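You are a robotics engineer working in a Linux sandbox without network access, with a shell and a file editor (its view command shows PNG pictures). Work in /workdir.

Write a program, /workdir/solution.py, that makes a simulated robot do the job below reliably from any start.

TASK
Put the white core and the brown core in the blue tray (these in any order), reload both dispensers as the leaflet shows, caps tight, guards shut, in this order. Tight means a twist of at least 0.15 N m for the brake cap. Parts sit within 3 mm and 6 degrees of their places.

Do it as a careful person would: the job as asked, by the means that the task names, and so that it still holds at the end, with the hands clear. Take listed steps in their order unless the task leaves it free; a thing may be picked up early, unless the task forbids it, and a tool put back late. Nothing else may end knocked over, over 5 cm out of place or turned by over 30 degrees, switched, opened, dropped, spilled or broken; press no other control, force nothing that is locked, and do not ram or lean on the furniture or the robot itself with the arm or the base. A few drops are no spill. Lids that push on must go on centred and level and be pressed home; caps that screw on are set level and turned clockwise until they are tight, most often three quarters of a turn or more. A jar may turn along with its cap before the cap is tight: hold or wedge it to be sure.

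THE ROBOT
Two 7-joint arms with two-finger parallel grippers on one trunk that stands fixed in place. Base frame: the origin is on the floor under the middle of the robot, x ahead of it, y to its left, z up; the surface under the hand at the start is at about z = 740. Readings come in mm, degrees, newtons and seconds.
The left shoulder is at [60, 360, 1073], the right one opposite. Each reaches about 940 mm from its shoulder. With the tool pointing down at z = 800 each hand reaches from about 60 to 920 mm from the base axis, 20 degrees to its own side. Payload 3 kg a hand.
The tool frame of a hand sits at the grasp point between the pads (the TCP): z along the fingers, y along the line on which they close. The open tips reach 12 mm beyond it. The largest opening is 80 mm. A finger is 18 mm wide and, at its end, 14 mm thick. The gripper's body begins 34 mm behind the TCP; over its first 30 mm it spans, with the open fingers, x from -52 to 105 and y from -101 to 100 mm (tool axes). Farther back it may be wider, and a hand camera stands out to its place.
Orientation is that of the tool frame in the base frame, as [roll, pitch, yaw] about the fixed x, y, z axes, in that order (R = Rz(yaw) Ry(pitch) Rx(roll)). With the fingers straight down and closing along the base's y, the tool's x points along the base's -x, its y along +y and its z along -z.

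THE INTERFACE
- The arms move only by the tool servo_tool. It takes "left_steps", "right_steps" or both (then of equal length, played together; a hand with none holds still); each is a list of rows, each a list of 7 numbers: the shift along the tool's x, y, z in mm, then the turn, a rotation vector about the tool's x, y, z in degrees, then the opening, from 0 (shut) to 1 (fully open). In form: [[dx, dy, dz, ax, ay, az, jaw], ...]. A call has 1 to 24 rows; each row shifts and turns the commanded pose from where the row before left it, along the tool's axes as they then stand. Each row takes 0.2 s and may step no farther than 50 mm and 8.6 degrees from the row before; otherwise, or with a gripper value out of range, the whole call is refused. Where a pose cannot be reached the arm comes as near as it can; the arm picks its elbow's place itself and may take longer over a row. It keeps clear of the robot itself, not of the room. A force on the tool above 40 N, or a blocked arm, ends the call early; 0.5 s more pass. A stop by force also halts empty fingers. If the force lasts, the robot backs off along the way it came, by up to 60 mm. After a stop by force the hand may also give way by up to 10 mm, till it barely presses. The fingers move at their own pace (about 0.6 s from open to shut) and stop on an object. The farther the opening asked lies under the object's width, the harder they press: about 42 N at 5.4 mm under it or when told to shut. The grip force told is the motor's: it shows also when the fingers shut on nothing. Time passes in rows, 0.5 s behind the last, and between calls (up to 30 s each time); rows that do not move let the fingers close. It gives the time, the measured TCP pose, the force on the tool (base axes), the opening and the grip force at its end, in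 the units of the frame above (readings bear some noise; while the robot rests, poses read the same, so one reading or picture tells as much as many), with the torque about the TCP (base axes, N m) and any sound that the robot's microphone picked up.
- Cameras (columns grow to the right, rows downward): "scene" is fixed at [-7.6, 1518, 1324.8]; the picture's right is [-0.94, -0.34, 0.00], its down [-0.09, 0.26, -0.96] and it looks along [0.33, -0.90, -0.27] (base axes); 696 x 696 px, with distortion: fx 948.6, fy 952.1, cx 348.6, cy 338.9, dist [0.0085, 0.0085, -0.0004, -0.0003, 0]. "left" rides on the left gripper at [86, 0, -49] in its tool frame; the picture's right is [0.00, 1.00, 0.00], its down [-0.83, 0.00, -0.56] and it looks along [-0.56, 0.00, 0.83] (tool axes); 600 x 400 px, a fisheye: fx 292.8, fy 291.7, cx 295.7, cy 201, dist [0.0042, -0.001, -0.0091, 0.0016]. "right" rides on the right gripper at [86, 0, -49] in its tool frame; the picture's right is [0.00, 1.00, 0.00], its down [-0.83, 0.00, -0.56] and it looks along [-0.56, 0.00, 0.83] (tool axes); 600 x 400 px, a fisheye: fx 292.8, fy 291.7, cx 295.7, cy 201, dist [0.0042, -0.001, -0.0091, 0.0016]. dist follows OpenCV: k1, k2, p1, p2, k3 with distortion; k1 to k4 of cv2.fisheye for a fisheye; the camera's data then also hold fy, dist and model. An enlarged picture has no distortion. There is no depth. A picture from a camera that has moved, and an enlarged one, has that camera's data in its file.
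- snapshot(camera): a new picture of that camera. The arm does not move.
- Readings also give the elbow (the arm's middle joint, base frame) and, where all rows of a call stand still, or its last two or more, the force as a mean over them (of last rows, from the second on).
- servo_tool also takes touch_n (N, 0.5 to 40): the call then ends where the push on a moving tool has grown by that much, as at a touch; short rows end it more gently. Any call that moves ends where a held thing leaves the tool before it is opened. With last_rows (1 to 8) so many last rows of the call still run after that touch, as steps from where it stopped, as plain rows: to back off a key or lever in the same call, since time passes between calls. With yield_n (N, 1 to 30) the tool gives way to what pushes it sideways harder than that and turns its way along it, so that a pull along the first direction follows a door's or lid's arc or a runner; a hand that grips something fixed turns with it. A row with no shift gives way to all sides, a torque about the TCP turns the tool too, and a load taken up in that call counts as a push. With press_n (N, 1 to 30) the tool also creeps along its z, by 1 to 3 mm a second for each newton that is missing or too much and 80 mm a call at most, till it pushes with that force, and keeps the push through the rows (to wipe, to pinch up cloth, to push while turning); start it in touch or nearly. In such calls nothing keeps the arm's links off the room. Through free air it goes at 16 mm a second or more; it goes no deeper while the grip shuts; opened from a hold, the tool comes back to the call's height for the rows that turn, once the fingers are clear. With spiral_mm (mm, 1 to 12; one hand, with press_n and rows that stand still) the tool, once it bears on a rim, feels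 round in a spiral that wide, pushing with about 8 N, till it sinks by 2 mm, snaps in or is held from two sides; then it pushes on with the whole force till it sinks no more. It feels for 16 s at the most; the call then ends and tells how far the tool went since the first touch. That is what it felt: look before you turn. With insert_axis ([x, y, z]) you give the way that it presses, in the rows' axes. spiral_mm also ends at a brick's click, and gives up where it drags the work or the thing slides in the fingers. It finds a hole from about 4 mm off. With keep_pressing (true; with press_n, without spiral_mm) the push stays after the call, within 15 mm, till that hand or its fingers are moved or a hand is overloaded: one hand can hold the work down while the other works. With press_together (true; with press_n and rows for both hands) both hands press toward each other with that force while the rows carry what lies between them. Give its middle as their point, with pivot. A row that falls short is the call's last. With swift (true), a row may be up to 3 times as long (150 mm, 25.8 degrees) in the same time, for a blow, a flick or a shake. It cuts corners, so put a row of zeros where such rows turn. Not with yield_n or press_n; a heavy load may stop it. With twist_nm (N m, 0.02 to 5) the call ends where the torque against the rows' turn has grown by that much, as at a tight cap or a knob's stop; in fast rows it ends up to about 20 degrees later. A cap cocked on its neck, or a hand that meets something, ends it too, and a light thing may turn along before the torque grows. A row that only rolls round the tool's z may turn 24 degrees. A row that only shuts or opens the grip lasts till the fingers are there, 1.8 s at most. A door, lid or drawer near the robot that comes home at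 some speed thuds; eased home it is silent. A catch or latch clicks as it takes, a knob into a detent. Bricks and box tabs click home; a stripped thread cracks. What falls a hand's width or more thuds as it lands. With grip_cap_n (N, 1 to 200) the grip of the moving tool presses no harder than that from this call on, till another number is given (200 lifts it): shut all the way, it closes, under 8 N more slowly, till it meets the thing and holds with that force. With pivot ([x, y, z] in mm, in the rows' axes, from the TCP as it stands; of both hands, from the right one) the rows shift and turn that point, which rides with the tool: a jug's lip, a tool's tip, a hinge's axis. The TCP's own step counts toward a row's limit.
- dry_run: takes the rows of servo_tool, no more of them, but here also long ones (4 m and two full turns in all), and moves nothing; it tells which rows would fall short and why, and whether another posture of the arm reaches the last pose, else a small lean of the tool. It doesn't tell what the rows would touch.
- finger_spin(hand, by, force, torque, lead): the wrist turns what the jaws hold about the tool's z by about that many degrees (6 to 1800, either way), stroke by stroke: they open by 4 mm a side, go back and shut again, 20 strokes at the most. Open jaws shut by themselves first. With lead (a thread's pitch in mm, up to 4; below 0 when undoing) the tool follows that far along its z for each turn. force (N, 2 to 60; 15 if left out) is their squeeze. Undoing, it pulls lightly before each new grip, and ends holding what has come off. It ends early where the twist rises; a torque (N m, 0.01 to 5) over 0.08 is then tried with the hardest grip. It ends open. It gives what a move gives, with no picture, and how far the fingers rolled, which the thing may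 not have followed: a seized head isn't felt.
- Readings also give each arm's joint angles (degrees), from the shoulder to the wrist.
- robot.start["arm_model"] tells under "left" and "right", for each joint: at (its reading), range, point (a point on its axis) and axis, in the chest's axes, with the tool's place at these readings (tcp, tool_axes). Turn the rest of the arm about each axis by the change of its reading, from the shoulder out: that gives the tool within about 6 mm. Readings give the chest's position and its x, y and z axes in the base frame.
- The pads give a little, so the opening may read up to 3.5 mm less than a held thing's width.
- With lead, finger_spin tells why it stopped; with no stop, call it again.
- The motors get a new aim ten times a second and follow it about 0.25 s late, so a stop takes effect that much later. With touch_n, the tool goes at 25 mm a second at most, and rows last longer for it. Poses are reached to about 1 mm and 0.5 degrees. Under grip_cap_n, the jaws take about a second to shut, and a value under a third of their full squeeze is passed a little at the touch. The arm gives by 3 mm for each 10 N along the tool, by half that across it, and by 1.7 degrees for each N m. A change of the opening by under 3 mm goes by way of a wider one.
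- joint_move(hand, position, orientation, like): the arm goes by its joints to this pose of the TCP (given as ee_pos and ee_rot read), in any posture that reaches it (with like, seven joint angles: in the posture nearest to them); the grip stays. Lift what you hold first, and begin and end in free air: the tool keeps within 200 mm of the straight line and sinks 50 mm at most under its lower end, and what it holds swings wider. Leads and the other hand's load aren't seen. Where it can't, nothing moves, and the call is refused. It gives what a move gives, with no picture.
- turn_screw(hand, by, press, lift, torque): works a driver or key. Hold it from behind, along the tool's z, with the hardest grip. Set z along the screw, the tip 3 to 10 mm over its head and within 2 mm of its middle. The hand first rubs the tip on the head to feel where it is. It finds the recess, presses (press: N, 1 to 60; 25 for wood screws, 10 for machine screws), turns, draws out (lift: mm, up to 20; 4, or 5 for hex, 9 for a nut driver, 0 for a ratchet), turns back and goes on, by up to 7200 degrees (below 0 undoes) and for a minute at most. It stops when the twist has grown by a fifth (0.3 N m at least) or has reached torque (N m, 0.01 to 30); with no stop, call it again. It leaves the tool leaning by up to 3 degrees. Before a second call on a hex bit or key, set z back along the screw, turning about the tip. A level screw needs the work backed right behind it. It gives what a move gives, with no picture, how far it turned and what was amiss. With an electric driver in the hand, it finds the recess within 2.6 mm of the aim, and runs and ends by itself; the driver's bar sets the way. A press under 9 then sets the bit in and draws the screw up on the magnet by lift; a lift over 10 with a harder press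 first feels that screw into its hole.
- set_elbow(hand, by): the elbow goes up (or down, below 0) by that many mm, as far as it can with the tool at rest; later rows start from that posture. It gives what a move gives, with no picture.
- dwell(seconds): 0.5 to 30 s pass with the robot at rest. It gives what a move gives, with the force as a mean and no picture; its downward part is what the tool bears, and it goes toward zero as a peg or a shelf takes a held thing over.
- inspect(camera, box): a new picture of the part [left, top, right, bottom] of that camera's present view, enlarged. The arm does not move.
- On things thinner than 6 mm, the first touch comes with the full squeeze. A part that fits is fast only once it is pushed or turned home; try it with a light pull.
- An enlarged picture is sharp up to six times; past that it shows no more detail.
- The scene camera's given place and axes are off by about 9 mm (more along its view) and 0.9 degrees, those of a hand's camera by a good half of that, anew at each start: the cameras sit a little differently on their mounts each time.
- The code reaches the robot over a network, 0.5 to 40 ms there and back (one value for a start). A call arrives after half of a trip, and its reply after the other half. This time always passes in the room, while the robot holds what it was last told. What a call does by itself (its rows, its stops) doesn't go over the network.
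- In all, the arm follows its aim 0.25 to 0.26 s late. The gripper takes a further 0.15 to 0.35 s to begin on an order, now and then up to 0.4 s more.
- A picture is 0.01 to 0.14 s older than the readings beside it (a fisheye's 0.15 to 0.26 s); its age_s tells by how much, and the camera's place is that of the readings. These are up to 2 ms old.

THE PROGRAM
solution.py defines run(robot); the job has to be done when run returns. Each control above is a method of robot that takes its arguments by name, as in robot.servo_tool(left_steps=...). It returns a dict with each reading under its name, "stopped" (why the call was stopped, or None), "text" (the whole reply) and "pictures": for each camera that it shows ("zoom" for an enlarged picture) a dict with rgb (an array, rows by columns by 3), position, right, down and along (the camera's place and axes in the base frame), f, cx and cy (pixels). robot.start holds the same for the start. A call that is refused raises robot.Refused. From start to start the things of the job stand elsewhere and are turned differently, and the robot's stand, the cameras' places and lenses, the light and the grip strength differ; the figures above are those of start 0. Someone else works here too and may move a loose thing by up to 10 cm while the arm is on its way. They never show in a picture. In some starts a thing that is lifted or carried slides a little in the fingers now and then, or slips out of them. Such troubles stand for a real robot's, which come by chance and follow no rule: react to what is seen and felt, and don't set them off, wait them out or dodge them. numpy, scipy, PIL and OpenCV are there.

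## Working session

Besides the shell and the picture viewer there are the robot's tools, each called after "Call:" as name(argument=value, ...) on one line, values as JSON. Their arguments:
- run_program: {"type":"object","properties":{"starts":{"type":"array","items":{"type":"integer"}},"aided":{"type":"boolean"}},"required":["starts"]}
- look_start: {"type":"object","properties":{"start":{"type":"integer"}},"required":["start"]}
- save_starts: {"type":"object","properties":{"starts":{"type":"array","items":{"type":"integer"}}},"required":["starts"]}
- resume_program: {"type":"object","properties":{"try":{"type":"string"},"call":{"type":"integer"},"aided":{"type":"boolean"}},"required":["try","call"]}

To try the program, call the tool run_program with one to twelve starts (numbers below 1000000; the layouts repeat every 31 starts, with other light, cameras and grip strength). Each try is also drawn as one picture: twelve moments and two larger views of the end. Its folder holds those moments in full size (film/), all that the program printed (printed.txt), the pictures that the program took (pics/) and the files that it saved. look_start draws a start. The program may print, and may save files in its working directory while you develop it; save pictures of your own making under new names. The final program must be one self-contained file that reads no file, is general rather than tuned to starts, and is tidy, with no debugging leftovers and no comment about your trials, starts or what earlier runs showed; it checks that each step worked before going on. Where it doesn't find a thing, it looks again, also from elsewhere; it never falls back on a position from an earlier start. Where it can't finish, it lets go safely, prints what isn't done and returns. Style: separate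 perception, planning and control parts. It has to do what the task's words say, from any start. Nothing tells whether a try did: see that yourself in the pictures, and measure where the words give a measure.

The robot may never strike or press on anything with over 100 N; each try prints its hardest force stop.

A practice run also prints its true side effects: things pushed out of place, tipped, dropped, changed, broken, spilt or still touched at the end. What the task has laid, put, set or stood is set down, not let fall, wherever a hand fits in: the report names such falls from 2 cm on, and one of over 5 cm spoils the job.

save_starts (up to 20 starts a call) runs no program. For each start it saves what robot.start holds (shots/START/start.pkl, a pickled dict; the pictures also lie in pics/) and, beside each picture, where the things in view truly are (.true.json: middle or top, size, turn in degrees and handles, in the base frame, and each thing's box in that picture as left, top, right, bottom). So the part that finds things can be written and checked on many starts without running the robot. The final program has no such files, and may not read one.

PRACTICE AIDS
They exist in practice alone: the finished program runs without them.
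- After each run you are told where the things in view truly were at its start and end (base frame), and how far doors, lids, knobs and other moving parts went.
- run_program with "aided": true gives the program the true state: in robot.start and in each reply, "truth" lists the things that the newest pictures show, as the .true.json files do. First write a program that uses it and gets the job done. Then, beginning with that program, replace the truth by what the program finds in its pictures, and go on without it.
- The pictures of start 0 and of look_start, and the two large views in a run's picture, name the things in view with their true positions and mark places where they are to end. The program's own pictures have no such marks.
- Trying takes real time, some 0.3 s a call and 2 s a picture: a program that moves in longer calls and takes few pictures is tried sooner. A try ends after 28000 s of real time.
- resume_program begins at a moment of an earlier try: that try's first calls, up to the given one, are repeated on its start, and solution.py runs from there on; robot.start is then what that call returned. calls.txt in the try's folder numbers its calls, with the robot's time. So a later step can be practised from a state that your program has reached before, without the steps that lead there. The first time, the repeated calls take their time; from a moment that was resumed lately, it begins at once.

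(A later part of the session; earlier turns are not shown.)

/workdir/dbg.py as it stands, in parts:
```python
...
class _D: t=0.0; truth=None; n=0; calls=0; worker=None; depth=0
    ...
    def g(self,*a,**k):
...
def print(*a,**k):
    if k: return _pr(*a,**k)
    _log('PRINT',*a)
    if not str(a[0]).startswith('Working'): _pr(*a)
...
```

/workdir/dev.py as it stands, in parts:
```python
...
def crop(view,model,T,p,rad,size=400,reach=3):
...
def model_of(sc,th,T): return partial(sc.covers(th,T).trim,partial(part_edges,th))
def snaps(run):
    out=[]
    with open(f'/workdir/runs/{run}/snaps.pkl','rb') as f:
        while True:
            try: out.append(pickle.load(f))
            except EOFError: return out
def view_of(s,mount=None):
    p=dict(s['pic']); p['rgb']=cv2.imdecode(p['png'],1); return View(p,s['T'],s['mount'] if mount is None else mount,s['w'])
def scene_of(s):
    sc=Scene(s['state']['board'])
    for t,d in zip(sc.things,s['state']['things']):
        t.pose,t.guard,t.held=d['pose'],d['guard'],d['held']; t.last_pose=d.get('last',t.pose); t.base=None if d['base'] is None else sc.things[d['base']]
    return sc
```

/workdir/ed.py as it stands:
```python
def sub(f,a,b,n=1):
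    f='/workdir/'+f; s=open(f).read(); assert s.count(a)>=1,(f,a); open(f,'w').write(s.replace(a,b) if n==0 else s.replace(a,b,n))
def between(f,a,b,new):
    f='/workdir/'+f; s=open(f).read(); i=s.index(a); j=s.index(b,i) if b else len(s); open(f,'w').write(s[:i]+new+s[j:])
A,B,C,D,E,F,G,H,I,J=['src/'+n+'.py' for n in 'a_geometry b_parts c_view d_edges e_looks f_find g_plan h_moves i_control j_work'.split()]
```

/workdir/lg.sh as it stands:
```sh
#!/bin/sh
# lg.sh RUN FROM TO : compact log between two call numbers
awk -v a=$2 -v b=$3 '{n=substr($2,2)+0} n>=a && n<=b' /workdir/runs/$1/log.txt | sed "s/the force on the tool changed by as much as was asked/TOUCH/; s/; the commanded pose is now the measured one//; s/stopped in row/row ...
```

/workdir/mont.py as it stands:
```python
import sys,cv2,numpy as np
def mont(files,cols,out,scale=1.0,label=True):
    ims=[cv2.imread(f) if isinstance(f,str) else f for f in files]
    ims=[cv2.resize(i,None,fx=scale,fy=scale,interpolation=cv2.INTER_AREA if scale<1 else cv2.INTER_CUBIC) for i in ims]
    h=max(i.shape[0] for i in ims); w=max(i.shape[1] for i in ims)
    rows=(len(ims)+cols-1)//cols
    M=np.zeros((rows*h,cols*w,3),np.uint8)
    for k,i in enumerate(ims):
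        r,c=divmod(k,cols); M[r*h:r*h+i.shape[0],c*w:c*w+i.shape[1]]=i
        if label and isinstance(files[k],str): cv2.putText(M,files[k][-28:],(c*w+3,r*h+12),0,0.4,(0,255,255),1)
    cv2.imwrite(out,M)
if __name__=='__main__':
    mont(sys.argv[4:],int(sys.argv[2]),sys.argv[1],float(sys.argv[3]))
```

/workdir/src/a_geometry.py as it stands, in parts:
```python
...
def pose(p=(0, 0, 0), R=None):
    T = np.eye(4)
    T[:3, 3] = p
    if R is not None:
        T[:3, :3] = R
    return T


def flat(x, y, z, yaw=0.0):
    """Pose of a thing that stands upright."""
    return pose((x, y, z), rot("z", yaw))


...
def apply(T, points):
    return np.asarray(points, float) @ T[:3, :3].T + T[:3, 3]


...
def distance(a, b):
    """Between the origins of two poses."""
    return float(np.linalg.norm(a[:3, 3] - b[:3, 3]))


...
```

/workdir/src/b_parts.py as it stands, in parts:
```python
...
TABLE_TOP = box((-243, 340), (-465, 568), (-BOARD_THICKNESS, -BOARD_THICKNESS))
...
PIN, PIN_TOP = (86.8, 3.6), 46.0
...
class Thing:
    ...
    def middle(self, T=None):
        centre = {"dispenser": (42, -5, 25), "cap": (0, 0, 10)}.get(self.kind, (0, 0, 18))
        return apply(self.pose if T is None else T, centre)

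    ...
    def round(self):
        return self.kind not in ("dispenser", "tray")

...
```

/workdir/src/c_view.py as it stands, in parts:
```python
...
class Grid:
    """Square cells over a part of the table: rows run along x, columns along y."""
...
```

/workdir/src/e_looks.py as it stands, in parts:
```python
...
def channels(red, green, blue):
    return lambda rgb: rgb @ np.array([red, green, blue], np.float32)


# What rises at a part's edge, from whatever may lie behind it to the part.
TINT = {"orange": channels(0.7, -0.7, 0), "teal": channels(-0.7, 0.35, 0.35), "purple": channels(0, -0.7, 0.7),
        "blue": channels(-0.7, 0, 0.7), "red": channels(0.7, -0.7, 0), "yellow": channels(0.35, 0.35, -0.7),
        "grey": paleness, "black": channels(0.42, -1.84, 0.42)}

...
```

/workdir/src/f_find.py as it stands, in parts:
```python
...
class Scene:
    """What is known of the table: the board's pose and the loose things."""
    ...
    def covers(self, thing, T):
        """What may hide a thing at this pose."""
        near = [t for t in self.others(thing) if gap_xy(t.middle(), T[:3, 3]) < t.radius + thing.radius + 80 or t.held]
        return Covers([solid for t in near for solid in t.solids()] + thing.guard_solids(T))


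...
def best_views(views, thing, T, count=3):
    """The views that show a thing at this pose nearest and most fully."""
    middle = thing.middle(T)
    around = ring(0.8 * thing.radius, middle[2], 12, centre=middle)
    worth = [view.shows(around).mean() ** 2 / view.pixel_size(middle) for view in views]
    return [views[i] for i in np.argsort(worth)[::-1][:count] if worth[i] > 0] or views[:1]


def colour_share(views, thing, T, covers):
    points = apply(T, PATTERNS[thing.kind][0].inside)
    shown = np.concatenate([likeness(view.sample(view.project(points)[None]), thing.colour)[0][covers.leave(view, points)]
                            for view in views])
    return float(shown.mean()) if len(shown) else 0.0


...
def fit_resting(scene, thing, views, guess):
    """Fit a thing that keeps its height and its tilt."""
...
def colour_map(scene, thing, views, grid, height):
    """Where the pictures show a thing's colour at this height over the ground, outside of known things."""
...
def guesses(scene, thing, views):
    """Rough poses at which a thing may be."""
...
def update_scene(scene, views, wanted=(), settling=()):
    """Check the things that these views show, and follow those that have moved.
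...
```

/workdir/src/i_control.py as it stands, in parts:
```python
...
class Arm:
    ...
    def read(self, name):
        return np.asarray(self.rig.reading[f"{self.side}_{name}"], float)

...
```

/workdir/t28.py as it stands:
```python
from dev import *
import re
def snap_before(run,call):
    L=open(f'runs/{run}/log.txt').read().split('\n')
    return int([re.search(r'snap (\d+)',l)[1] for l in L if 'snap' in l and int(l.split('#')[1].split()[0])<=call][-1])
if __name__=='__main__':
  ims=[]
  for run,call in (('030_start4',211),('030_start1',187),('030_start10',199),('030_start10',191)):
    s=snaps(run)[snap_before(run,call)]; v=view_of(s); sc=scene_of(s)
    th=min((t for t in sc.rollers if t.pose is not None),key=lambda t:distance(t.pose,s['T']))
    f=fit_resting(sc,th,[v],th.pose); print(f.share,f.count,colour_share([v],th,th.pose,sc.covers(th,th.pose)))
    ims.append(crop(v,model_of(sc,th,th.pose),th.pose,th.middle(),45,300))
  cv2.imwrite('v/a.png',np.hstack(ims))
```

Call:
run_program(starts=[1,4,21,2,5,6,7,9,20,25], aided=true)

```text
start 1: the program ran to its end; ended at 992 s after 518 calls; force stops 0; side effects: none; picture: runs/033_start1/film.png
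truly, at the start (base frame, mm): white core middle [548.0, 379.0, 770.0], turned 132.0 degrees; scrap tray top [846.0, -281.0, 744.0], turned -89.0 degrees; brown core middle [645.0, -232.0, 770.0], turned 52.0 degrees; orange hand dispenser middle [590.0, 396.0, 771.0], turned -67.0 degrees; pressure roller middle [688.0, -36.0, 770.0], turned 143.0 degrees; yellow refill roll middle [534.0, 16.0, 757.0], turned 97.0 degrees; teal hand dispenser middle [618.0, -267.0, 770.0], turned 142.0 degrees; pressure roller middle [473.0, -241.0, 758.0], turned -148.0 degrees; red refill roll middle [537.0, 197.0, 757.0], turned -173.0 degrees; brake cap middle [771.0, 490.0, 751.0], turned -81.0 degrees; brake cap middle [890.0, 376.0, 751.0], turned -92.0 degrees; teal hand dispenser guard middle [521.0, -257.0, 770.0], turned to 70.0 degrees (shut 14.0, open 70.0); orange hand dispenser guard middle [669.0, 341.0, 771.0], turned to 70.0 degrees (shut 14.0, open 70.0)
truly, at the end (base frame, mm): white core middle [843.0, -233.0, 762.0], turned 95.0 degrees; scrap tray top [846.0, -281.0, 744.0], turned -89.0 degrees; brown core middle [845.0, -329.0, 762.0], turned 37.0 degrees; orange hand dispenser middle [738.0, 206.0, 782.0], turned -89.0 degrees; pressure roller middle [779.0, 21.0, 781.0], turned 84.0 degrees; yellow refill roll middle [692.0, 205.0, 781.0], turned 105.0 degrees; teal hand dispenser middle [737.0, 16.0, 782.0], turned -89.0 degrees; pressure roller middle [780.0, 210.0, 781.0], turned -63.0 degrees; red refill roll middle [692.0, 15.0, 781.0], turned -179.0 degrees; brake cap middle [693.0, 206.0, 810.0], turned -91.0 degrees; brake cap middle [692.0, 15.0, 810.0], turned -103.0 degrees; steel roller middle [560.0, -750.0, 763.0], turned 0.0 degrees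; end stop middle [685.0, -610.0, 773.0], turned -90.0 degrees; steel roller middle [610.0, -750.0, 763.0], turned 0.0 degrees
truly, parts that move: teal hand dispenser guard turns from 14 (shut) to 70 (open) degrees: 70 at the start, 6.2 to 70 on the way, 6.2 at the end; orange hand dispenser guard turns from 14 (shut) to 70 (open) degrees: 70 at the start, 5.7 to 70 on the way, 5.7 at the end; light switch rocker turns from -7 (shut) to 7 (open) degrees: 7 at the start, 7 to 7 on the way, 7 at the end
All done.
time 992 calls 518 pictures 72

start 4: the program ran to its end; ended at 864 s after 438 calls; force stops 0; side effects: none; picture: runs/033_start4/film.png
truly, at the start (base frame, mm): white core middle [381.0, 442.0, 770.0], turned 48.0 degrees; scrap tray top [690.0, -372.0, 744.0], turned -96.0 degrees; brown core middle [452.0, -407.0, 770.0], turned -66.0 degrees; orange hand dispenser middle [402.0, 403.0, 770.0], turned -152.0 degrees; pressure roller middle [472.0, -220.0, 758.0], turned 59.0 degrees; yellow refill roll middle [392.0, -77.0, 757.0], turned 106.0 degrees; teal hand dispenser middle [433.0, -366.0, 770.0], turned 24.0 degrees; pressure roller middle [385.0, 28.0, 758.0], turned 173.0 degrees; red refill roll middle [375.0, 187.0, 757.0], turned -140.0 degrees; brake cap middle [775.0, 294.0, 751.0], turned -148.0 degrees; brake cap middle [619.0, 263.0, 751.0], turned -176.0 degrees; leaflet middle [795.0, -23.0, 873.0], turned -90.0 degrees; orange hand dispenser guard middle [354.0, 319.0, 770.0], turned to 70.0 degrees (shut 14.0, open 70.0); teal hand dispenser guard middle [487.0, -286.0, 770.0], turned to 70.0 degrees (shut 14.0, open 70.0); blue tray middle [690.0, -372.0, 755.0], turned -96.0 degrees
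truly, at the end (base frame, mm): white core middle [686.0, -419.0, 762.0], turned 134.0 degrees; scrap tray top [690.0, -372.0, 744.0], turned -96.0 degrees; brown core middle [696.0, -324.0, 762.0], turned 131.0 degrees; orange hand dispenser middle [589.0, 104.0, 782.0], turned -90.0 degrees; pressure roller middle [630.0, -81.0, 781.0], turned 180.0 degrees; yellow refill roll middle [543.0, 105.0, 781.0], turned -80.0 degrees; teal hand dispenser middle [588.0, -85.0, 782.0], turned -90.0 degrees; pressure roller middle [630.0, 108.0, 781.0], turned -102.0 degrees; red refill roll middle [543.0, -84.0, 781.0], turned -92.0 degrees; brake cap middle [775.0, 294.0, 751.0], turned -148.0 degrees; brake cap middle [619.0, 263.0, 751.0], turned -176.0 degrees; end stop middle [535.0, -710.0, 773.0], turned -90.0 degrees; blue tray middle [690.0, -372.0, 755.0], turned -96.0 degrees
truly, parts that move: orange hand dispenser guard turns from 14 (shut) to 70 (open) degrees: 70 at the start, 69.1 to 70.6 on the way, 69.4 at the end; teal hand dispenser guard turns from 14 (shut) to 70 (open) degrees: 70 at the start, 65.7 to 70 on the way, 65.8 at the end; door lever turns from 0 (shut) to 40 (open) degrees: -0 at the start, -0 to -0 on the way, -0 at the end
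Trouble: things are not where they were
Trouble: there is no free way for the arm
Trouble: there is no free way for the arm
Trouble: there is no free way for the arm
Trouble: there is no free way for the arm
Trouble: there is no free way for the arm
Trouble: there is no free way for the arm
Trouble: there is no free way for the arm
Trouble: there is no free way for the arm
Trouble: there is no free way for the arm
Trouble: there is no free way for the arm
Trouble: there is no free way for the arm
Trouble: there is no free way for the arm
Trouble: there is no free way for the arm
Stopped: too many tries came to nothing. Not done: a cap onto the teal dispenser; the cap of the teal dispenser tight; a cap onto the orange dispenser; the cap of the orange dispenser tight; the guard of the teal dispenser shut; the guard of the orange dispenser shut
time 864 calls 438 pictures 93

start 21: the program ran to its end; ended at 1019 s after 411 calls; force stops 0; side effects: none; picture: runs/033_start21/film.png
truly, at the start (base frame, mm): white core middle [616.0, 223.0, 770.0], turned 117.0 degrees; scrap tray top [890.0, -408.0, 744.0], turned -70.0 degrees; brown core middle [663.0, -420.0, 770.0], turned -122.0 degrees; orange hand dispenser middle [661.0, 229.0, 770.0], turned -83.0 degrees; pressure roller middle [801.0, 77.0, 770.0], turned -51.0 degrees; yellow refill roll middle [654.0, -100.0, 757.0], turned 90.0 degrees; teal hand dispenser middle [687.0, -382.0, 770.0], turned -32.0 degrees; pressure roller middle [565.0, -142.0, 758.0], turned -103.0 degrees; red refill roll middle [606.0, 59.0, 757.0], turned 96.0 degrees; brake cap middle [790.0, 385.0, 751.0], turned 20.0 degrees; brake cap middle [902.0, 258.0, 751.0], turned 79.0 degrees; orange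 hand dispenser guard middle [722.0, 153.0, 770.0], turned to 70.0 degrees (shut 14.0, open 70.0); teal hand dispenser guard middle [783.0, -383.0, 770.0], turned to 70.0 degrees (shut 14.0, open 70.0)
truly, at the end (base frame, mm): white core middle [872.0, -364.0, 762.0], turned 99.0 degrees; scrap tray top [890.0, -408.0, 744.0], turned -70.0 degrees; brown core middle [904.0, -454.0, 762.0], turned -125.0 degrees; orange hand dispenser middle [838.0, 106.0, 782.0], turned -90.0 degrees; pressure roller middle [880.0, -80.0, 781.0], turned 44.0 degrees; yellow refill roll middle [793.0, 106.0, 781.0], turned 86.0 degrees; teal hand dispenser middle [838.0, -84.0, 782.0], turned -90.0 degrees; pressure roller middle [879.0, 110.0, 781.0], turned -117.0 degrees; red refill roll middle [793.0, -84.0, 781.0], turned -83.0 degrees; brake cap middle [793.0, 106.0, 810.0], turned 141.0 degrees; brake cap middle [793.0, -84.0, 810.0], turned 44.0 degrees
truly, parts that move: orange hand dispenser guard turns from 14 (shut) to 70 (open) degrees: 70 at the start, 5.4 to 70.5 on the way, 5.5 at the end; teal hand dispenser guard turns from 14 (shut) to 70 (open) degrees: 70 at the start, 5.2 to 74.7 on the way, 5.2 at the end
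All done.
time 1019 calls 411 pictures 70

start 2: the program ran to its end; ended at 565 s after 302 calls; force stops 0; side effects: none; picture: runs/033_start2/film.png
truly, at the start (base frame, mm): white core middle [573.0, 408.0, 770.0], turned 104.0 degrees; scrap tray top [787.0, -392.0, 744.0], turned -118.0 degrees; brown core middle [613.0, -416.0, 770.0], turned -83.0 degrees; orange hand dispenser middle [617.0, 404.0, 770.0], turned -96.0 degrees; pressure roller middle [670.0, -213.0, 758.0], turned 159.0 degrees; yellow refill roll middle [595.0, -48.0, 757.0], turned 88.0 degrees; teal hand dispenser middle [607.0, -371.0, 770.0], turned 7.0 degrees; pressure roller middle [804.0, -171.0, 770.0], turned 178.0 degrees; red refill roll middle [597.0, 171.0, 757.0], turned 116.0 degrees; brake cap middle [835.0, 390.0, 751.0], turned 160.0 degrees; brake cap middle [807.0, 259.0, 751.0], turned -49.0 degrees; orange hand dispenser guard middle [660.0, 317.0, 770.0], turned to 70.0 degrees (shut 14.0, open 70.0); teal hand dispenser guard middle [683.0, -310.0, 770.0], turned to 70.0 degrees (shut 14.0, open 70.0); blue tray middle [787.0, -392.0, 755.0], turned -118.0 degrees
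truly, at the end (base frame, mm): white core middle [765.0, -434.0, 762.0], turned -177.0 degrees; brown core middle [810.0, -349.0, 762.0], turned -69.0 degrees; orange hand dispenser middle [790.0, 105.0, 782.0], turned -90.0 degrees; pressure roller middle [830.0, -81.0, 781.0], turned -116.0 degrees; yellow refill roll middle [595.0, -48.0, 757.0], turned 88.0 degrees; teal hand dispenser middle [788.0, -85.0, 782.0], turned -90.0 degrees; pressure roller middle [832.0, 110.0, 781.0], turned 126.0 degrees; red refill roll middle [597.0, 171.0, 757.0], turned 116.0 degrees; brake cap middle [835.0, 390.0, 751.0], turned 160.0 degrees; brake cap middle [807.0, 259.0, 751.0], turned -49.0 degrees
truly, parts that move: orange hand dispenser guard turns from 14 (shut) to 70 (open) degrees: 70 at the start, 69.4 to 70 on the way, 69.4 at the end; teal hand dispenser guard turns from 14 (shut) to 70 (open) degrees: 70 at the start, 64.1 to 70 on the way, 64.1 at the end; light switch rocker turns from -7 (shut) to 7 (open) degrees: 7 at the start, 7 to 7 on the way, 7 at the end
Trouble: no hand can get at it
Trouble: no hand can get at it
Stopped: the black roller is nowhere to be seen. Not done: a roller onto the orange dispenser; the red roll onto the teal dispenser; the yellow roll onto the orange dispenser; a cap onto the teal dispenser; the cap of the teal dispenser tight; a cap onto the orange dispenser; the cap of the orange dispenser tight; the guard of the teal dispenser shut; the guard of the orange dispenser shut
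time 565 calls 302 pictures 62

start 5: the program ran to its end; ended at 919 s after 470 calls; force stops 0; side effects: none; picture: runs/033_start5/film.png
truly, at the start (base frame, mm): white core middle [518.0, 330.0, 770.0], turned 128.0 degrees; scrap tray top [780.0, -455.0, 744.0], turned -79.0 degrees; brown core middle [396.0, -466.0, 770.0], turned 163.0 degrees; orange hand dispenser middle [561.0, 344.0, 770.0], turned -72.0 degrees; pressure roller middle [592.0, -184.0, 770.0], turned -49.0 degrees; yellow refill roll middle [454.0, -156.0, 757.0], turned 87.0 degrees; teal hand dispenser middle [439.0, -479.0, 770.0], turned -107.0 degrees; pressure roller middle [614.0, -75.0, 770.0], turned -121.0 degrees; red refill roll middle [449.0, 130.0, 757.0], turned -20.0 degrees; brake cap middle [815.0, 272.0, 751.0], turned -28.0 degrees; brake cap middle [668.0, 209.0, 751.0], turned 96.0 degrees; orange hand dispenser guard middle [634.0, 281.0, 770.0], turned to 70.0 degrees (shut 14.0, open 70.0); leaflet middle [844.0, -80.0, 873.0], turned -90.0 degrees; blue tray middle [780.0, -455.0, 755.0], turned -79.0 degrees
truly, at the end (base frame, mm): white core middle [770.0, -407.0, 762.0], turned 90.0 degrees; scrap tray top [780.0, -455.0, 744.0], turned -79.0 degrees; brown core middle [789.0, -502.0, 762.0], turned 120.0 degrees; orange hand dispenser middle [638.0, 55.0, 782.0], turned -90.0 degrees; pressure roller middle [679.0, 58.0, 781.0], turned 70.0 degrees; yellow refill roll middle [593.0, 54.0, 781.0], turned -93.0 degrees; teal hand dispenser middle [638.0, -135.0, 782.0], turned -90.0 degrees; pressure roller middle [679.0, -131.0, 781.0], turned 6.0 degrees; red refill roll middle [593.0, -135.0, 781.0], turned -104.0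 degrees; brake cap middle [815.0, 272.0, 751.0], turned -28.0 degrees; brake cap middle [668.0, 209.0, 751.0], turned 96.0 degrees; end stop middle [585.0, -760.0, 773.0], turned -90.0 degrees
truly, parts that move: orange hand dispenser guard turns from 14 (shut) to 70 (open) degrees: 70 at the start, 69.9 to 70.2 on the way, 70.1 at the end; teal hand dispenser guard turns from 14 (shut) to 70 (open) degrees: 70 at the start, 70 to 70.3 on the way, 70.3 at the end; door lever turns from 0 (shut) to 40 (open) degrees: -0 at the start, -0 to -0 on the way, -0 at the end
Trouble: there is no free way for the arm
Trouble: things are not where they were
Trouble: there is no free way for the arm
Trouble: there is no free way for the arm
Trouble: there is no free way for the arm
Trouble: there is no free way for the arm
Trouble: there is no free way for the arm
Trouble: there is no free way for the arm
Trouble: there is no free way for the arm
Trouble: there is no free way for the arm
Trouble: there is no free way for the arm
Trouble: there is no free way for the arm
Trouble: there is no free way for the arm
Trouble: there is no free way for the arm
Trouble: there is no free way for the arm
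Stopped: too many tries came to nothing. Not done: a cap onto the teal dispenser; the cap of the teal dispenser tight; a cap onto the orange dispenser; the cap of the orange dispenser tight; the guard of the teal dispenser shut; the guard of the orange dispenser shut
time 919 calls 470 pictures 101

start 6: the program ran to its end; ended at 851 s after 437 calls; force stops 0; side effects: none; picture: runs/033_start6/film.png
truly, at the start (base frame, mm): white core middle [536.0, 433.0, 770.0], turned 95.0 degrees; scrap tray top [811.0, -334.0, 744.0], turned -105.0 degrees; brown core middle [556.0, -314.0, 770.0], turned 119.0 degrees; orange hand dispenser middle [579.0, 422.0, 770.0], turned -105.0 degrees; pressure roller middle [638.0, -50.0, 770.0], turned 149.0 degrees; yellow refill roll middle [520.0, -57.0, 757.0], turned 85.0 degrees; teal hand dispenser middle [578.0, -353.0, 770.0], turned -151.0 degrees; pressure roller middle [705.0, 85.0, 770.0], turned 168.0 degrees; red refill roll middle [504.0, 105.0, 757.0], turned 130.0 degrees; brake cap middle [818.0, 427.0, 751.0], turned 106.0 degrees; brake cap middle [491.0, 288.0, 751.0], turned -178.0 degrees; orange hand dispenser guard middle [608.0, 329.0, 770.0], turned to 70.0 degrees (shut 14.0, open 70.0); blue tray middle [811.0, -334.0, 755.0], turned -105.0 degrees; teal hand dispenser guard middle [532.0, -438.0, 770.0], turned to 70.0 degrees (shut 14.0, open 70.0); leaflet middle [891.0, 23.0, 873.0], turned -91.0 degrees
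truly, at the end (base frame, mm): white core middle [824.0, -288.0, 762.0], turned 13.0 degrees; scrap tray top [811.0, -334.0, 744.0], turned -105.0 degrees; brown core middle [798.0, -380.0, 762.0], turned -167.0 degrees; orange hand dispenser middle [689.0, 155.0, 782.0], turned -90.0 degrees; pressure roller middle [729.0, -29.0, 781.0], turned -107.0 degrees; yellow refill roll middle [644.0, 154.0, 781.0], turned -120.0 degrees; teal hand dispenser middle [687.0, -34.0, 782.0], turned -89.0 degrees; pressure roller middle [731.0, 160.0, 781.0], turned -77.0 degrees; red refill roll middle [642.0, -34.0, 781.0], turned -45.0 degrees; brake cap middle [642.0, -34.0, 810.0], turned 95.0 degrees; brake cap middle [491.0, 289.0, 751.0], turned -178.0 degrees; end stop middle [635.0, -660.0, 773.0], turned -90.0 degrees; steel roller middle [510.0, -800.0, 763.0], turned 0.0 degrees
truly, parts that move: orange hand dispenser guard turns from 14 (shut) to 70 (open) degrees: 70 at the start, 69.4 to 70 on the way, 69.5 at the end; teal hand dispenser guard turns from 14 (shut) to 70 (open) degrees: 70 at the start, 69.4 to 70.2 on the way, 69.4 at the end; door lever turns from 0 (shut) to 40 (open) degrees: -0 at the start, -0 to -0 on the way, -0 at the end
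Trouble: it does not go into a free place
Stopped: the grey cap is nowhere to be seen. Not done: a cap onto the orange dispenser; the cap of the orange dispenser tight; the guard of the teal dispenser shut; the guard of the orange dispenser shut
time 851 calls 437 pictures 84

start 7: the program ran to its end; ended at 856 s after 379 calls; force stops 0; side effects: none; picture: runs/033_start7/film.png
truly, at the start (base frame, mm): white core middle [600.0, 537.0, 770.0], turned 113.0 degrees; scrap tray top [842.0, -268.0, 744.0], turned -86.0 degrees; brown core middle [602.0, -262.0, 770.0], turned -86.0 degrees; orange hand dispenser middle [645.0, 539.0, 770.0], turned -87.0 degrees; pressure roller middle [782.0, 140.0, 770.0], turned -91.0 degrees; yellow refill roll middle [516.0, 27.0, 757.0], turned 92.0 degrees; teal hand dispenser middle [600.0, -217.0, 770.0], turned 4.0 degrees; pressure roller middle [606.0, 79.0, 758.0], turned -102.0 degrees; red refill roll middle [549.0, 195.0, 757.0], turned -104.0 degrees; brake cap middle [805.0, 418.0, 751.0], turned 22.0 degrees; brake cap middle [551.0, 356.0, 751.0], turned -27.0 degrees; teal hand dispenser guard middle [678.0, -160.0, 770.0], turned to 70.0 degrees (shut 14.0, open 70.0); orange hand dispenser guard middle [700.0, 459.0, 770.0], turned to 70.0 degrees (shut 14.0, open 70.0); blue tray middle [842.0, -268.0, 755.0], turned -86.0 degrees
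truly, at the end (base frame, mm): white core middle [845.0, -315.0, 762.0], turned -12.0 degrees; scrap tray top [842.0, -268.0, 744.0], turned -86.0 degrees; brown core middle [839.0, -220.0, 762.0], turned -22.0 degrees; orange hand dispenser middle [737.0, 256.0, 782.0], turned -89.0 degrees; pressure roller middle [779.0, 261.0, 781.0], turned -151.0 degrees; yellow refill roll middle [692.0, 255.0, 781.0], turned -96.0 degrees; teal hand dispenser middle [737.0, 66.0, 782.0], turned -89.0 degrees; pressure roller middle [779.0, 72.0, 781.0], turned -169.0 degrees; red refill roll middle [692.0, 65.0, 781.0], turned 47.0 degrees; brake cap middle [692.0, 255.0, 810.0], turned 11.0 degrees; brake cap middle [692.0, 66.0, 810.0], turned -38.0 degrees; steel roller middle [560.0, -700.0, 763.0], turned 0.0 degrees; end stop middle [685.0, -560.0, 773.0], turned -90.0 degrees; steel roller middle [610.0, -700.0, 763.0], turned 0.0 degrees; steel roller middle [660.0, -700.0, 763.0], turned 0.0 degrees
truly, parts that move: teal hand dispenser guard turns from 14 (shut) to 70 (open) degrees: 70 at the start, 6.3 to 70.4 on the way, 6.3 at the end; orange hand dispenser guard turns from 14 (shut) to 70 (open) degrees: 70 at the start, 6.5 to 70.4 on the way, 6.5 at the end; light switch rocker turns from -7 (shut) to 7 (open) degrees: 7 at the start, 7 to 7 on the way, 7 at the end
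All done.
time 856 calls 379 pictures 63

start 9: the program ran to its end; ended at 881 s after 401 calls; force stops 0; side effects: none; picture: runs/033_start9/film.png
truly, at the start (base frame, mm): white core middle [542.0, 331.0, 770.0], turned 53.0 degrees; scrap tray top [815.0, -398.0, 744.0], turned -98.0 degrees; brown core middle [571.0, -383.0, 770.0], turned -153.0 degrees; orange hand dispenser middle [566.0, 294.0, 770.0], turned -147.0 degrees; pressure roller middle [717.0, 44.0, 770.0], turned 37.0 degrees; yellow refill roll middle [564.0, -124.0, 757.0], turned 54.0 degrees; teal hand dispenser middle [611.0, -362.0, 770.0], turned -63.0 degrees; pressure roller middle [773.0, -35.0, 770.0], turned 20.0 degrees; red refill roll middle [524.0, 73.0, 757.0], turned 118.0 degrees; brake cap middle [897.0, 326.0, 751.0], turned 134.0 degrees; brake cap middle [748.0, 304.0, 751.0], turned 90.0 degrees; orange hand dispenser guard middle [526.0, 206.0, 770.0], turned to 70.0 degrees (shut 14.0, open 70.0); teal hand dispenser guard middle [694.0, -412.0, 770.0], turned to 70.0 degrees (shut 14.0, open 70.0)
truly, at the end (base frame, mm): white core middle [808.0, -445.0, 762.0], turned -96.0 degrees; scrap tray top [815.0, -398.0, 744.0], turned -98.0 degrees; brown core middle [822.0, -352.0, 762.0], turned -48.0 degrees; orange hand dispenser middle [738.0, 106.0, 782.0], turned -90.0 degrees; pressure roller middle [779.0, 110.0, 781.0], turned -20.0 degrees; yellow refill roll middle [692.0, 107.0, 781.0], turned -134.0 degrees; teal hand dispenser middle [740.0, -85.0, 782.0], turned -90.0 degrees; pressure roller middle [782.0, -81.0, 781.0], turned 142.0 degrees; red refill roll middle [695.0, -85.0, 781.0], turned 138.0 degrees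; brake cap middle [693.0, 106.0, 810.0], turned 125.0 degrees; brake cap middle [695.0, -85.0, 810.0], turned -99.0 degrees
truly, parts that move: orange hand dispenser guard turns from 14 (shut) to 70 (open) degrees: 70 at the start, 6.9 to 70.1 on the way, 6.9 at the end; teal hand dispenser guard turns from 14 (shut) to 70 (open) degrees: 70 at the start, 5 to 70.7 on the way, 5 at the end
All done.
time 881 calls 401 pictures 63

start 20: the program ran to its end; ended at 792 s after 392 calls; force stops 0; side effects: none; picture: runs/033_start20/film.png
truly, at the start (base frame, mm): white core middle [694.0, 310.0, 770.0], turned -143.0 degrees; scrap tray top [787.0, -338.0, 744.0], turned -93.0 degrees; brown core middle [609.0, -409.0, 770.0], turned -56.0 degrees; orange hand dispenser middle [681.0, 353.0, 770.0], turned 17.0 degrees; pressure roller middle [721.0, 20.0, 770.0], turned 173.0 degrees; yellow refill roll middle [540.0, -40.0, 757.0], turned 87.0 degrees; teal hand dispenser middle [584.0, -372.0, 770.0], turned 34.0 degrees; pressure roller middle [524.0, -144.0, 772.0], turned 176.0 degrees; red refill roll middle [531.0, 141.0, 757.0], turned -52.0 degrees; brake cap middle [921.0, 325.0, 751.0], turned -82.0 degrees; brake cap middle [530.0, 438.0, 751.0], turned -43.0 degrees; teal hand dispenser guard middle [624.0, -284.0, 770.0], turned to 70.0 degrees (shut 14.0, open 70.0); orange hand dispenser guard middle [745.0, 426.0, 770.0], turned to 70.0 degrees (shut 14.0, open 70.0); blue tray middle [787.0, -338.0, 755.0], turned -93.0 degrees; leaflet middle [944.0, 20.0, 873.0], turned -90.0 degrees
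truly, at the end (base frame, mm): white core middle [783.0, -388.0, 762.0], turned -107.0 degrees; brown core middle [789.0, -290.0, 762.0], turned 38.0 degrees; orange hand dispenser middle [738.0, 154.0, 782.0], turned -90.0 degrees; pressure roller middle [779.0, -29.0, 781.0], turned 171.0 degrees; yellow refill roll middle [693.0, 154.0, 781.0], turned 87.0 degrees; teal hand dispenser middle [738.0, -33.0, 782.0], turned -90.0 degrees; pressure roller middle [780.0, 159.0, 781.0], turned -148.0 degrees; red refill roll middle [693.0, -33.0, 781.0], turned -45.0 degrees; brake cap middle [693.0, -34.0, 810.0], turned -93.0 degrees; brake cap middle [530.0, 438.0, 751.0], turned -43.0 degrees; end stop middle [685.0, -660.0, 773.0], turned -90.0 degrees
truly, parts that move: teal hand dispenser guard turns from 14 (shut) to 70 (open) degrees: 70 at the start, 63.9 to 70.1 on the way, 64.2 at the end; orange hand dispenser guard turns from 14 (shut) to 70 (open) degrees: 70 at the start, 70 to 74.1 on the way, 73.9 at the end
Trouble: things are not where they were
Stopped: the grey cap is nowhere to be seen. Not done: a cap onto the orange dispenser; the cap of the orange dispenser tight; the guard of the teal dispenser shut; the guard of the orange dispenser shut
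time 792 calls 392 pictures 74

start 25: the program ran to its end; ended at 912 s after 421 calls; force stops 0; side effects: none; picture: runs/033_start25/film.png
truly, at the start (base frame, mm): white core middle [606.0, 429.0, 770.0], turned -101.0 degrees; scrap tray top [853.0, -286.0, 744.0], turned -72.0 degrees; brown core middle [577.0, -213.0, 770.0], turned 0.0 degrees; orange hand dispenser middle [568.0, 452.0, 770.0], turned 59.0 degrees; pressure roller middle [787.0, 75.0, 770.0], turned -49.0 degrees; yellow refill roll middle [527.0, 24.0, 757.0], turned 89.0 degrees; teal hand dispenser middle [532.0, -213.0, 770.0], turned 90.0 degrees; pressure roller middle [743.0, 105.0, 770.0], turned 8.0 degrees; red refill roll middle [542.0, 181.0, 757.0], turned -108.0 degrees; brake cap middle [925.0, 462.0, 751.0], turned -176.0 degrees; brake cap middle [787.0, 383.0, 751.0], turned -24.0 degrees; teal hand dispenser guard middle [481.0, -130.0, 770.0], turned to 70.0 degrees (shut 14.0, open 70.0); orange hand dispenser guard middle [567.0, 549.0, 770.0], turned to 70.0 degrees (shut 14.0, open 70.0); blue tray middle [853.0, -286.0, 755.0], turned -72.0 degrees
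truly, at the end (base frame, mm): white core middle [864.0, -334.0, 762.0], turned 44.0 degrees; scrap tray top [853.0, -286.0, 744.0], turned -72.0 degrees; brown core middle [839.0, -241.0, 762.0], turned 145.0 degrees; orange hand dispenser middle [739.0, 205.0, 782.0], turned -89.0 degrees; pressure roller middle [779.0, 21.0, 781.0], turned -110.0 degrees; yellow refill roll middle [694.0, 205.0, 781.0], turned 91.0 degrees; teal hand dispenser middle [737.0, 16.0, 782.0], turned -89.0 degrees; pressure roller middle [780.0, 210.0, 781.0], turned -44.0 degrees; red refill roll middle [692.0, 15.0, 781.0], turned -114.0 degrees; brake cap middle [694.0, 205.0, 810.0], turned -179.0 degrees; brake cap middle [692.0, 15.0, 810.0], turned -36.0 degrees; steel roller middle [560.0, -750.0, 763.0], turned 0.0 degrees; end stop middle [685.0, -610.0, 773.0], turned -90.0 degrees; steel roller middle [610.0, -750.0, 763.0], turned 0.0 degrees
truly, parts that move: teal hand dispenser guard turns from 14 (shut) to 70 (open) degrees: 70 at the start, 8.6 to 70 on the way, 8.6 at the end; orange hand dispenser guard turns from 14 (shut) to 70 (open) degrees: 70 at the start, 5.5 to 74.2 on the way, 5.5 at the end; light switch rocker turns from -7 (shut) to 7 (open) degrees: 7 at the start, 7 to 7 on the way, 7 at the end
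All done.
time 912 calls 421 pictures 69
```

```bash
cd /workdir; cat > tr.sh <<'EOF'
#!/bin/sh
# tr.sh RUN PATTERN BEFORE AFTER [k] : log round the k-th match, without plain moves
n=$(grep "$2" /workdir/runs/$1/log.txt | sed -n "${5:-1}p" | sed 's/^[^#]*#\([0-9]*\).*/\1/')
/workdir/lg.sh $1 $((n-$3)) $((n+$4)) 200 | grep -v "^ *[0-9.]* #[0-9]* *\. [LR] [0-9]* \[" | grep -v "guard the\|empty\| ! \|snap \|cpu" | sed 's/ the commanded pose.*//; s/^ *[0-9.]* //; s/true tilt/tt/'
EOF
chmod +x tr.sh; echo 4; ./tr.sh 033_start4 "not where" 6 30 | head -14; echo 5; ./tr.sh 033_start5 "no free way" 8 2; echo 2; ./tr.sh 033_start2 "no hand can" 14 0;  echo 6; ./tr.sh 033_start6 "does not go" 70 0 | tail -32; echo 20; ./tr.sh 033_start20 "not where" 6 0
```

```text
4
#237 see the orange dispenser: [542.4 104.7 752.2] yaw 0.1 tilt 0.0 guard 69 | err [-0.4 -0.2 -4.8] tt 0 yaw err 0.1 moved [-0. 0.7 0. ]
#237 see the black roller: [631.9 106.7 766.3] yaw 84.0 tilt 8.2 | err [ 0.7 -0.1 3.1] tt 0 moved [ 2.7 -1.9 2. ]
#237 = set_down True
#237 > carry the black roller its place on the pin
#237 > pick the black roller [cost 1.9 spare 77 aside 0]
#240 see the black roller: NONE 
#240 PRINT Trouble: things are not where they were
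#249 see the black roller: [628.7 108.2 764.2] yaw 0.1 tilt 0.0 | err [-0.3 0.2 1.2] tt 0 
#249 PRINT Working on: the red roll onto the teal dispenser
#249 > carry the red roll its place on the hub
#249 > pick the red roll [cost 4.6 spare 42 aside 0]
#252 see the red roll: [375.2 187.2 740. ] yaw 0.0 tilt 0.0 | err [0.2 0.2 0.5] tt 0 moved [0.2 0.2 0. ]
#254 . L 12 t4 [341.6 150.8 770.5] [179.8 -10.3 138. ] F [ 0. 0.6 -0.2] w 33.8 J [ 67 17 -25] 
#256 > set_down left its place on the hub
5
#107 see the brown core: [ 396.7 -465.7 752.1] yaw -17.1 tilt 0.0 | err [0.7 0.3 0.1] tt 0 moved [0.4 0.1 0. ]
#109 . R 10 t4 [ 412.6 -427.8 781.3] [179.7 -9.9 157. ] F [-0.5 -1.4 0.8] w 15.5 J [ 30 17 -35] 
#111 > set_down right the tray
#114 in hand share 0.79 n 193 moved [-0.9 0.2 -0.5] the brown core: [ 826.8 -452.1 834.7] yaw 98.1 tilt 0.2 | err [-0.3 -0.1 -0.3] tt 0
#114 see the blue tray: [ 779.8 -454.8 740.1] yaw 101.2 tilt 0.0 | err [-0.2 0.2 11.1] tt None moved [0.2 0.4 0. ]
#114 SEE-OTHER the white core: [ 770.9 -407. 744.1] yaw -18.8 tilt 0.0 | err [0.9 0. 0.1] tt 0 moved [ 0.2 0.4 -0. ]
#114 PRINT Trouble: there is no free way for the arm
#114 > put_aside right
2
#231 . L 5 t4 [831.6 109.5 834.5] [179.7 9.9 126.9] F [-0.5 -1.2 0.3] w 16.6 J [12 63 7] 
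#231 > lower left [cost 3.4 [831.1 110.1 793.4] above 0] its place on the pin
#235 . L 13 t4 [831.2 110.2 825.3] [179.7 9.9 126.9] F [-0.1 0.2 -0.1] w 16.6 J [12 64 7] row 4 TOUCH;
#238 . L 13 t4 [831.5 110. 813.4] [179.7 9.9 126.9] F [-0.1 -0.1 0.2] w 16.6 J [12 65 7] row 7 TOUCH;
#239 . L 7 t7 [832.5 109. 792.3] [179.7 9.9 126.9] F [ 0. -0.4 0.2] w 16.6 J [12 68 7] row 7 TOUCH;
#239 = lower True
#244 see the orange dispenser: [745.1 105.2 751.9] yaw 0.4 tilt 0.0 guard 69 | err [-0.7 0.5 -5.1] tt 0 yaw err 0.4 moved [0.5 0.1 0. ]
#244 see the black roller: [546.2 -9.9 748.2] yaw 33.2 tilt 90.0 | err [-268.8 80.9 -32.8] tt 0 moved [-285.2 -120.1 -15.7]
#244 = set_down True
#244 > carry the black roller its place on the pin
#244 > pick_lying the black roller
#244 > pick the black roller None
#244 PRINT Trouble: no hand can get at it
6
#56 see the white core: [535.7 433. 752.2] yaw -14.0 tilt 0.0 | err [-0.3 0. 0.2] tt 0 
#56 see the brown core: [ 556.5 -314.2 752.2] yaw -60.4 tilt 0.0 | err [ 0.5 -0.2 0.2] tt 0 
#56 see the grey cap: [818.2 426.8 740.2] yaw 0.0 tilt 0.0 | err [ 0.2 -0.2 0.7] tt 0 
#56 see the grey cap: NONE 
#56 see the black roller: [705.5 84.7 752.4] yaw 0.0 tilt 0.0 | err [ 0.5 -0.3 0.4] tt 0 
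#56 see the black roller: [637.9 -49.8 752.4] yaw 0.0 tilt 0.0 | err [-0.1 0.2 0.4] tt 0 
#82 see the grey cap: NONE 
#82 PRINT Working on: the white core into the tray
#82 > carry the white core the tray
#82 > pick the white core [cost 2.3 spare 130 aside 0]
#86 see the white core: [535.5 432.9 752.2] yaw -14.0 tilt 0.0 | err [-0.5 -0.1 0.2] tt 0 moved [-0.2 -0.2 0. ]
#88 . L 11 t4 [549.6 470.9 781.1] [179.9 0.1 160.3] F [-0.1 -1. 0.3] w 16.7 J [ 4 26 -14] 
#90 > set_down left the tray
#90 = set_down False
#90 > set_down left a free place
#93 in hand share 0.91 n 239 moved [ 0.3 0.4 -0.3] the white core: [504.6 232.4 813.1] yaw 0.1 tilt 0.2 | err [-0.4 0.4 0.1] tt 1
#95 . L 14 t4 [483. 313.8 778.3] [-180. 0. 174.1] F [ 0.2 0.2 -1. ] w 5.0 J [ 21 19 -11] 
#95 > lower left [cost 0.0 [482.4 313.4 769.7] above 0] a free place
#97 . L 5 t4 [482.5 313.6 775.1] [-180. 0. 174.1] F [-0.1 0.2 0.4] w 5.0 J [ 21 20 -11] row 2 TOUCH;
#98 = lower False
#101 in hand share 0.90 n 238 moved [ 0.1 0.2 -0.1] the white core: [497.5 232.5 831. ] yaw 0.1 tilt 0.1 | err [-0.4 -0.5 0. ] tt 1
#103 . L 14 t4 [482.5 313.5 778.8] [-180. 0. 174.1] F [-0.2 0.5 0.1] w 5.0 J [ 21 19 -11] 
#103 > lower left [cost 0.0 [482.4 313.4 769.8] above 0] a free place
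#105 . L 5 t4 [482.2 313.3 775.3] [-180. 0. 174.1] F [0. 0.9 0. ] w 5.0 J [ 20 20 -10] row 2 TOUCH;
#106 = lower False
#109 in hand share 0.88 n 231 moved [ 0. 0.2 -0. ] the white core: [498. 231.7 832.2] yaw 0.1 tilt 0.1 | err [-0. -0.3 0.2] tt 1
#111 . L 14 t4 [482.9 313.6 778.5] [-180. 0. 174.1] F [ 0.4 0.4 -0.6] w 5.0 J [ 20 19 -10] 
#111 > lower left [cost 0.0 [482.4 313.4 769.8] above 0] a free place
#113 . L 5 t4 [482.6 313.8 775.3] [-180. 0. 174.1] F [-1.6 0.6 0.4] w 5.0 J [ 20 20 -10] row 2 TOUCH;
#114 = lower False
#114 PRINT Trouble: it does not go into a free place
#114 > put_aside left
20
#256 see the orange dispenser: [693.4 154.3 752.4] yaw 0.6 tilt 0.0 guard 70 | err [-0.4 0.7 -4.6] tt 0 yaw err 0.6 moved [0.7 0.8 0. ]
#256 see the black roller: [782.6 157.5 768.1] yaw 36.0 tilt 7.4 | err [ 0.6 -0.4 4.9] tt 0 moved [ 3.2 -0.3 3.6]
#256 = set_down True
#256 > carry the black roller its place on the pin
#256 > pick the black roller [cost 1.8 spare 74 aside 0]
#259 see the black roller: NONE 
#259 PRINT Trouble: things are not where they were
```

```bash
cd /workdir; export OMP_NUM_THREADS=1 OPENBLAS_NUM_THREADS=1; ./tr.sh 033_start4 "no free way" 5 0; ./tr.sh 033_start20 "a cap onto the orange" 0 6 | head; grep "see the grey" runs/033_start20/log.txt | head -4 | cut -c1-150; cat > t35.py <<'EOF'
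from t28 import *
ims=[]
for run,call,k in (('033_start4',237,1),('033_start4',240,1),('033_start2',244,1),('033_start20',256,1),('033_start20',259,1),('033_start9',230,0)):
    s=snaps(run)[snap_before(run,call)]; v=view_of(s); sc=scene_of(s)
    d=min(sc.dispensers,key=lambda d:distance(d.pose@flat(*PIN,12),s['T']))
    T=d.pose@flat(*PIN,12); th=min((t for t in sc.rollers if t.pose is not None),key=lambda t:distance(t.pose,T))
    f=fit_resting(sc,th,[v],T); print(run,round(f.share,2),f.count,f.pose[:3,3]-T[:3,3],colour_share([v],th,T,sc.covers(th,T)))
    ims.append(crop(v,model_of(sc,th,T),T,th.middle(T),45,400))
cv2.imwrite('v/a.png',np.vstack([np.hstack(ims[:3]),np.hstack(ims[3:])]))
EOF
python t35.py
```

```text
#298 see the orange dispenser: [543.8 104.8 752.2] yaw -0.3 tilt 0.0 guard 69 | err [-1. 0.6 -4.8] tt 0 yaw err -0.3 moved [ 1.2 -0.1 0. ]
#298 see the yellow roll: [543.7 105.1 764.2] yaw 173.7 tilt 0.0 | err [0.7 0.1 0.7] tt 0 moved [1.1 0.3 0. ]
#298 SEE-OTHER the black roller: [630.1 107.8 764.2] yaw -0.3 tilt 0.0 | err [ 0.1 -0.2 1.2] tt 0 moved [ 1.2 -0. -0. ]
#298 = set_down True
#298 PRINT Working on: a cap onto the teal dispenser
#298 > carry the grey cap its place on the stud
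#298 > pick the grey cap [cost 0.6 spare 73 aside 0]
#300 PRINT Trouble: there is no free way for the arm
#350 = tighten True
#350 PRINT Working on: a cap onto the orange dispenser
  85.7 #56    see the grey cap: NONE 
  85.7 #56    see the grey cap: NONE 
 147.7 #76    see the grey cap: [921.  324.9 740.2] yaw 0.0 tilt 0.0 | err [ 0.  -0.1  0.7] true tilt 0 
 147.7 #76    see the grey cap: NONE 
033_start4 0.58 72 [-0.08 -0.43  0.  ] 0.8784997463226318
033_start4 0.38 32 [-0.85 -0.31  0.  ] 1.0
033_start2 0.2 36 [-3.    2.52  0.  ] 0.45498454570770264
033_start20 0.58 72 [0.73 1.07 0.  ] 0.7215340733528137
033_start20 0.25 27 [-4.97  3.87  0.  ] 0.8460186719894409
033_start9 0.0 0 [0. 0. 0.] 0.0
```

View /workdir/v/a.png

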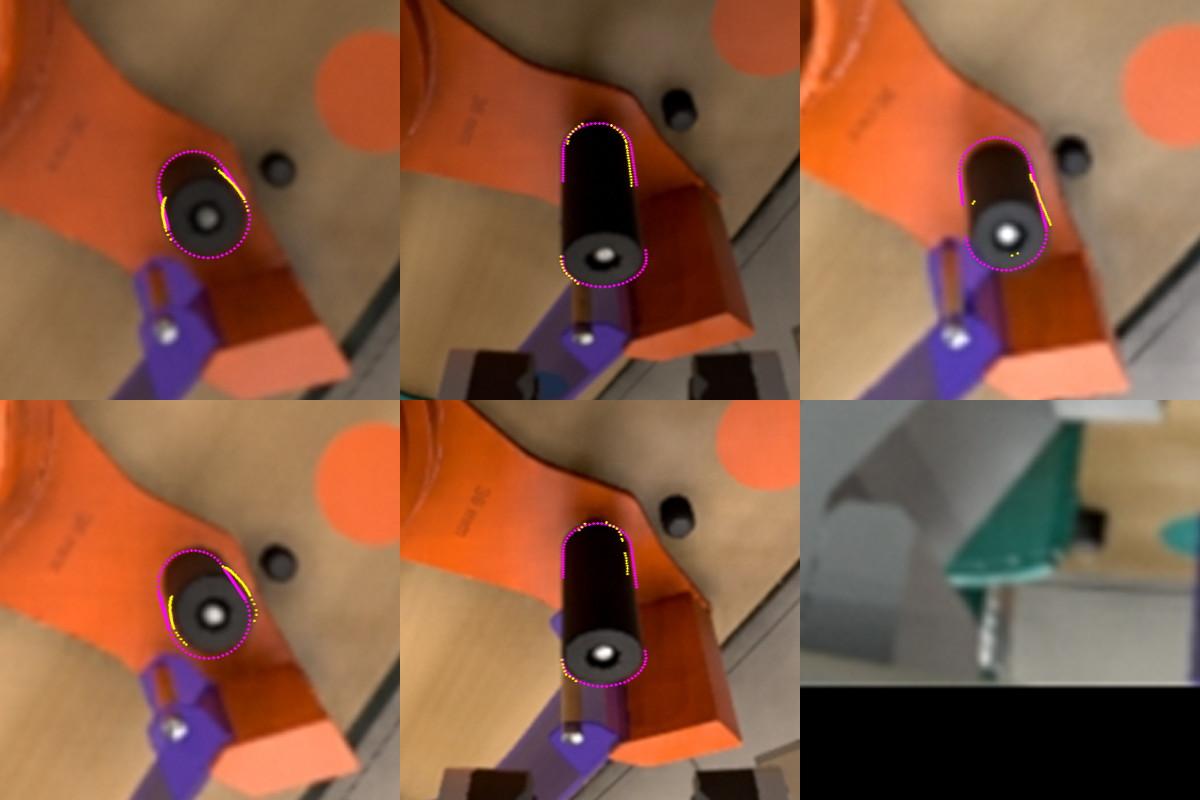

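```bash
cd /workdir; export OMP_NUM_THREADS=1 OPENBLAS_NUM_THREADS=1; python - <<'EOF'
from ed import *
sub(E,'''# What rises at a part's edge''','''def blackness(rgb):
    """Rises as the light falls, the more so against green and strong colours; a colour cast does not change it."""
    red, green, blue = np.moveaxis(rgb, -1, 0)
    return 0.42 * (red + blue) - 1.84 * green - 1.5 * np.maximum(np.maximum(red, blue) - 1.3 * green, 0)


# What rises at a part's edge''')
sub(E,'"black": channels(0.42, -1.84, 0.42)}','"black": blackness}')
EOF
python t35.py; cat >> dev.py <<'EOF'
def first_views(run):
    S=snaps(run); L=open(f'/workdir/runs/{run}/log.txt').read().split('\n')
    n=sum('snap ' in l for l in L[:next(i for i,l in enumerate(L) if ' see ' in l)])
    mount={s['side']:s['mount'] for s in S[n:]}
    return Scene(S[n]['state']['board']),[view_of(s,mount[s['side']]) for s in S[:n]],S
EOF
cat > t36.py <<'EOF'
from dev import *
ims=[]
for run,P in (('033_start6',(491,288)),('033_start20',(530,438)),('033_start20',(921,325))):
    sc,views,S=first_views(run); update_scene(sc,views,sc.things[:7]); th=sc.caps[0]; T=flat(*P,740)
    bv=best_views(views,th,T,4); f=fit_resting(sc,th,bv,T); print(run,round(f.share,2),f.count,colour_share(bv,th,T,sc.covers(th,T)),[g[:2,3].round() for g in guesses(sc,th,views)])
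    corners = apply(sc.board, TABLE_TOP); g = Grid(corners.min(0) - 60, corners.max(0) + 60, 2.0)
    m=colour_map(sc,th,views,g,3); m=cv2.resize(np.dstack([m*255]*3).astype(np.uint8),(500,300))
    ims.append(np.hstack([m]+[crop(v,lambda T,v:[],T,th.middle(T),90,300) for v in bv[:2]]))
cv2.imwrite('v/a.png',np.vstack(ims))
EOF
python t36.py
```

```text
033_start4 0.71 89 [-0.6  -0.24  0.  ] 0.8784997463226318
033_start4 0.67 57 [-0.56 -0.24  0.  ] 1.0
033_start2 0.56 60 [ 0.83 -0.32  0.  ] 0.45498454570770264
033_start20 0.68 85 [0.15 1.27 0.  ] 0.7215340733528137
033_start20 0.45 37 [-0.61  0.22  0.  ] 0.8460186719894409
033_start9 0.0 0 [0. 0. 0.] 0.0
033_start6 0.94 667 1.0 [array([822., 424.]), array([440.,  26.]), array([440., 500.]), array([440., 194.])]
033_start20 0.95 681 1.0 [array([531., 140.]), array([ 895., -340.]), array([487.,  50.]), array([487., 500.])]
033_start20 0.74 542 0.9783355593681335 [array([531., 140.]), array([ 895., -340.]), array([487.,  50.]), array([487., 500.])]
```

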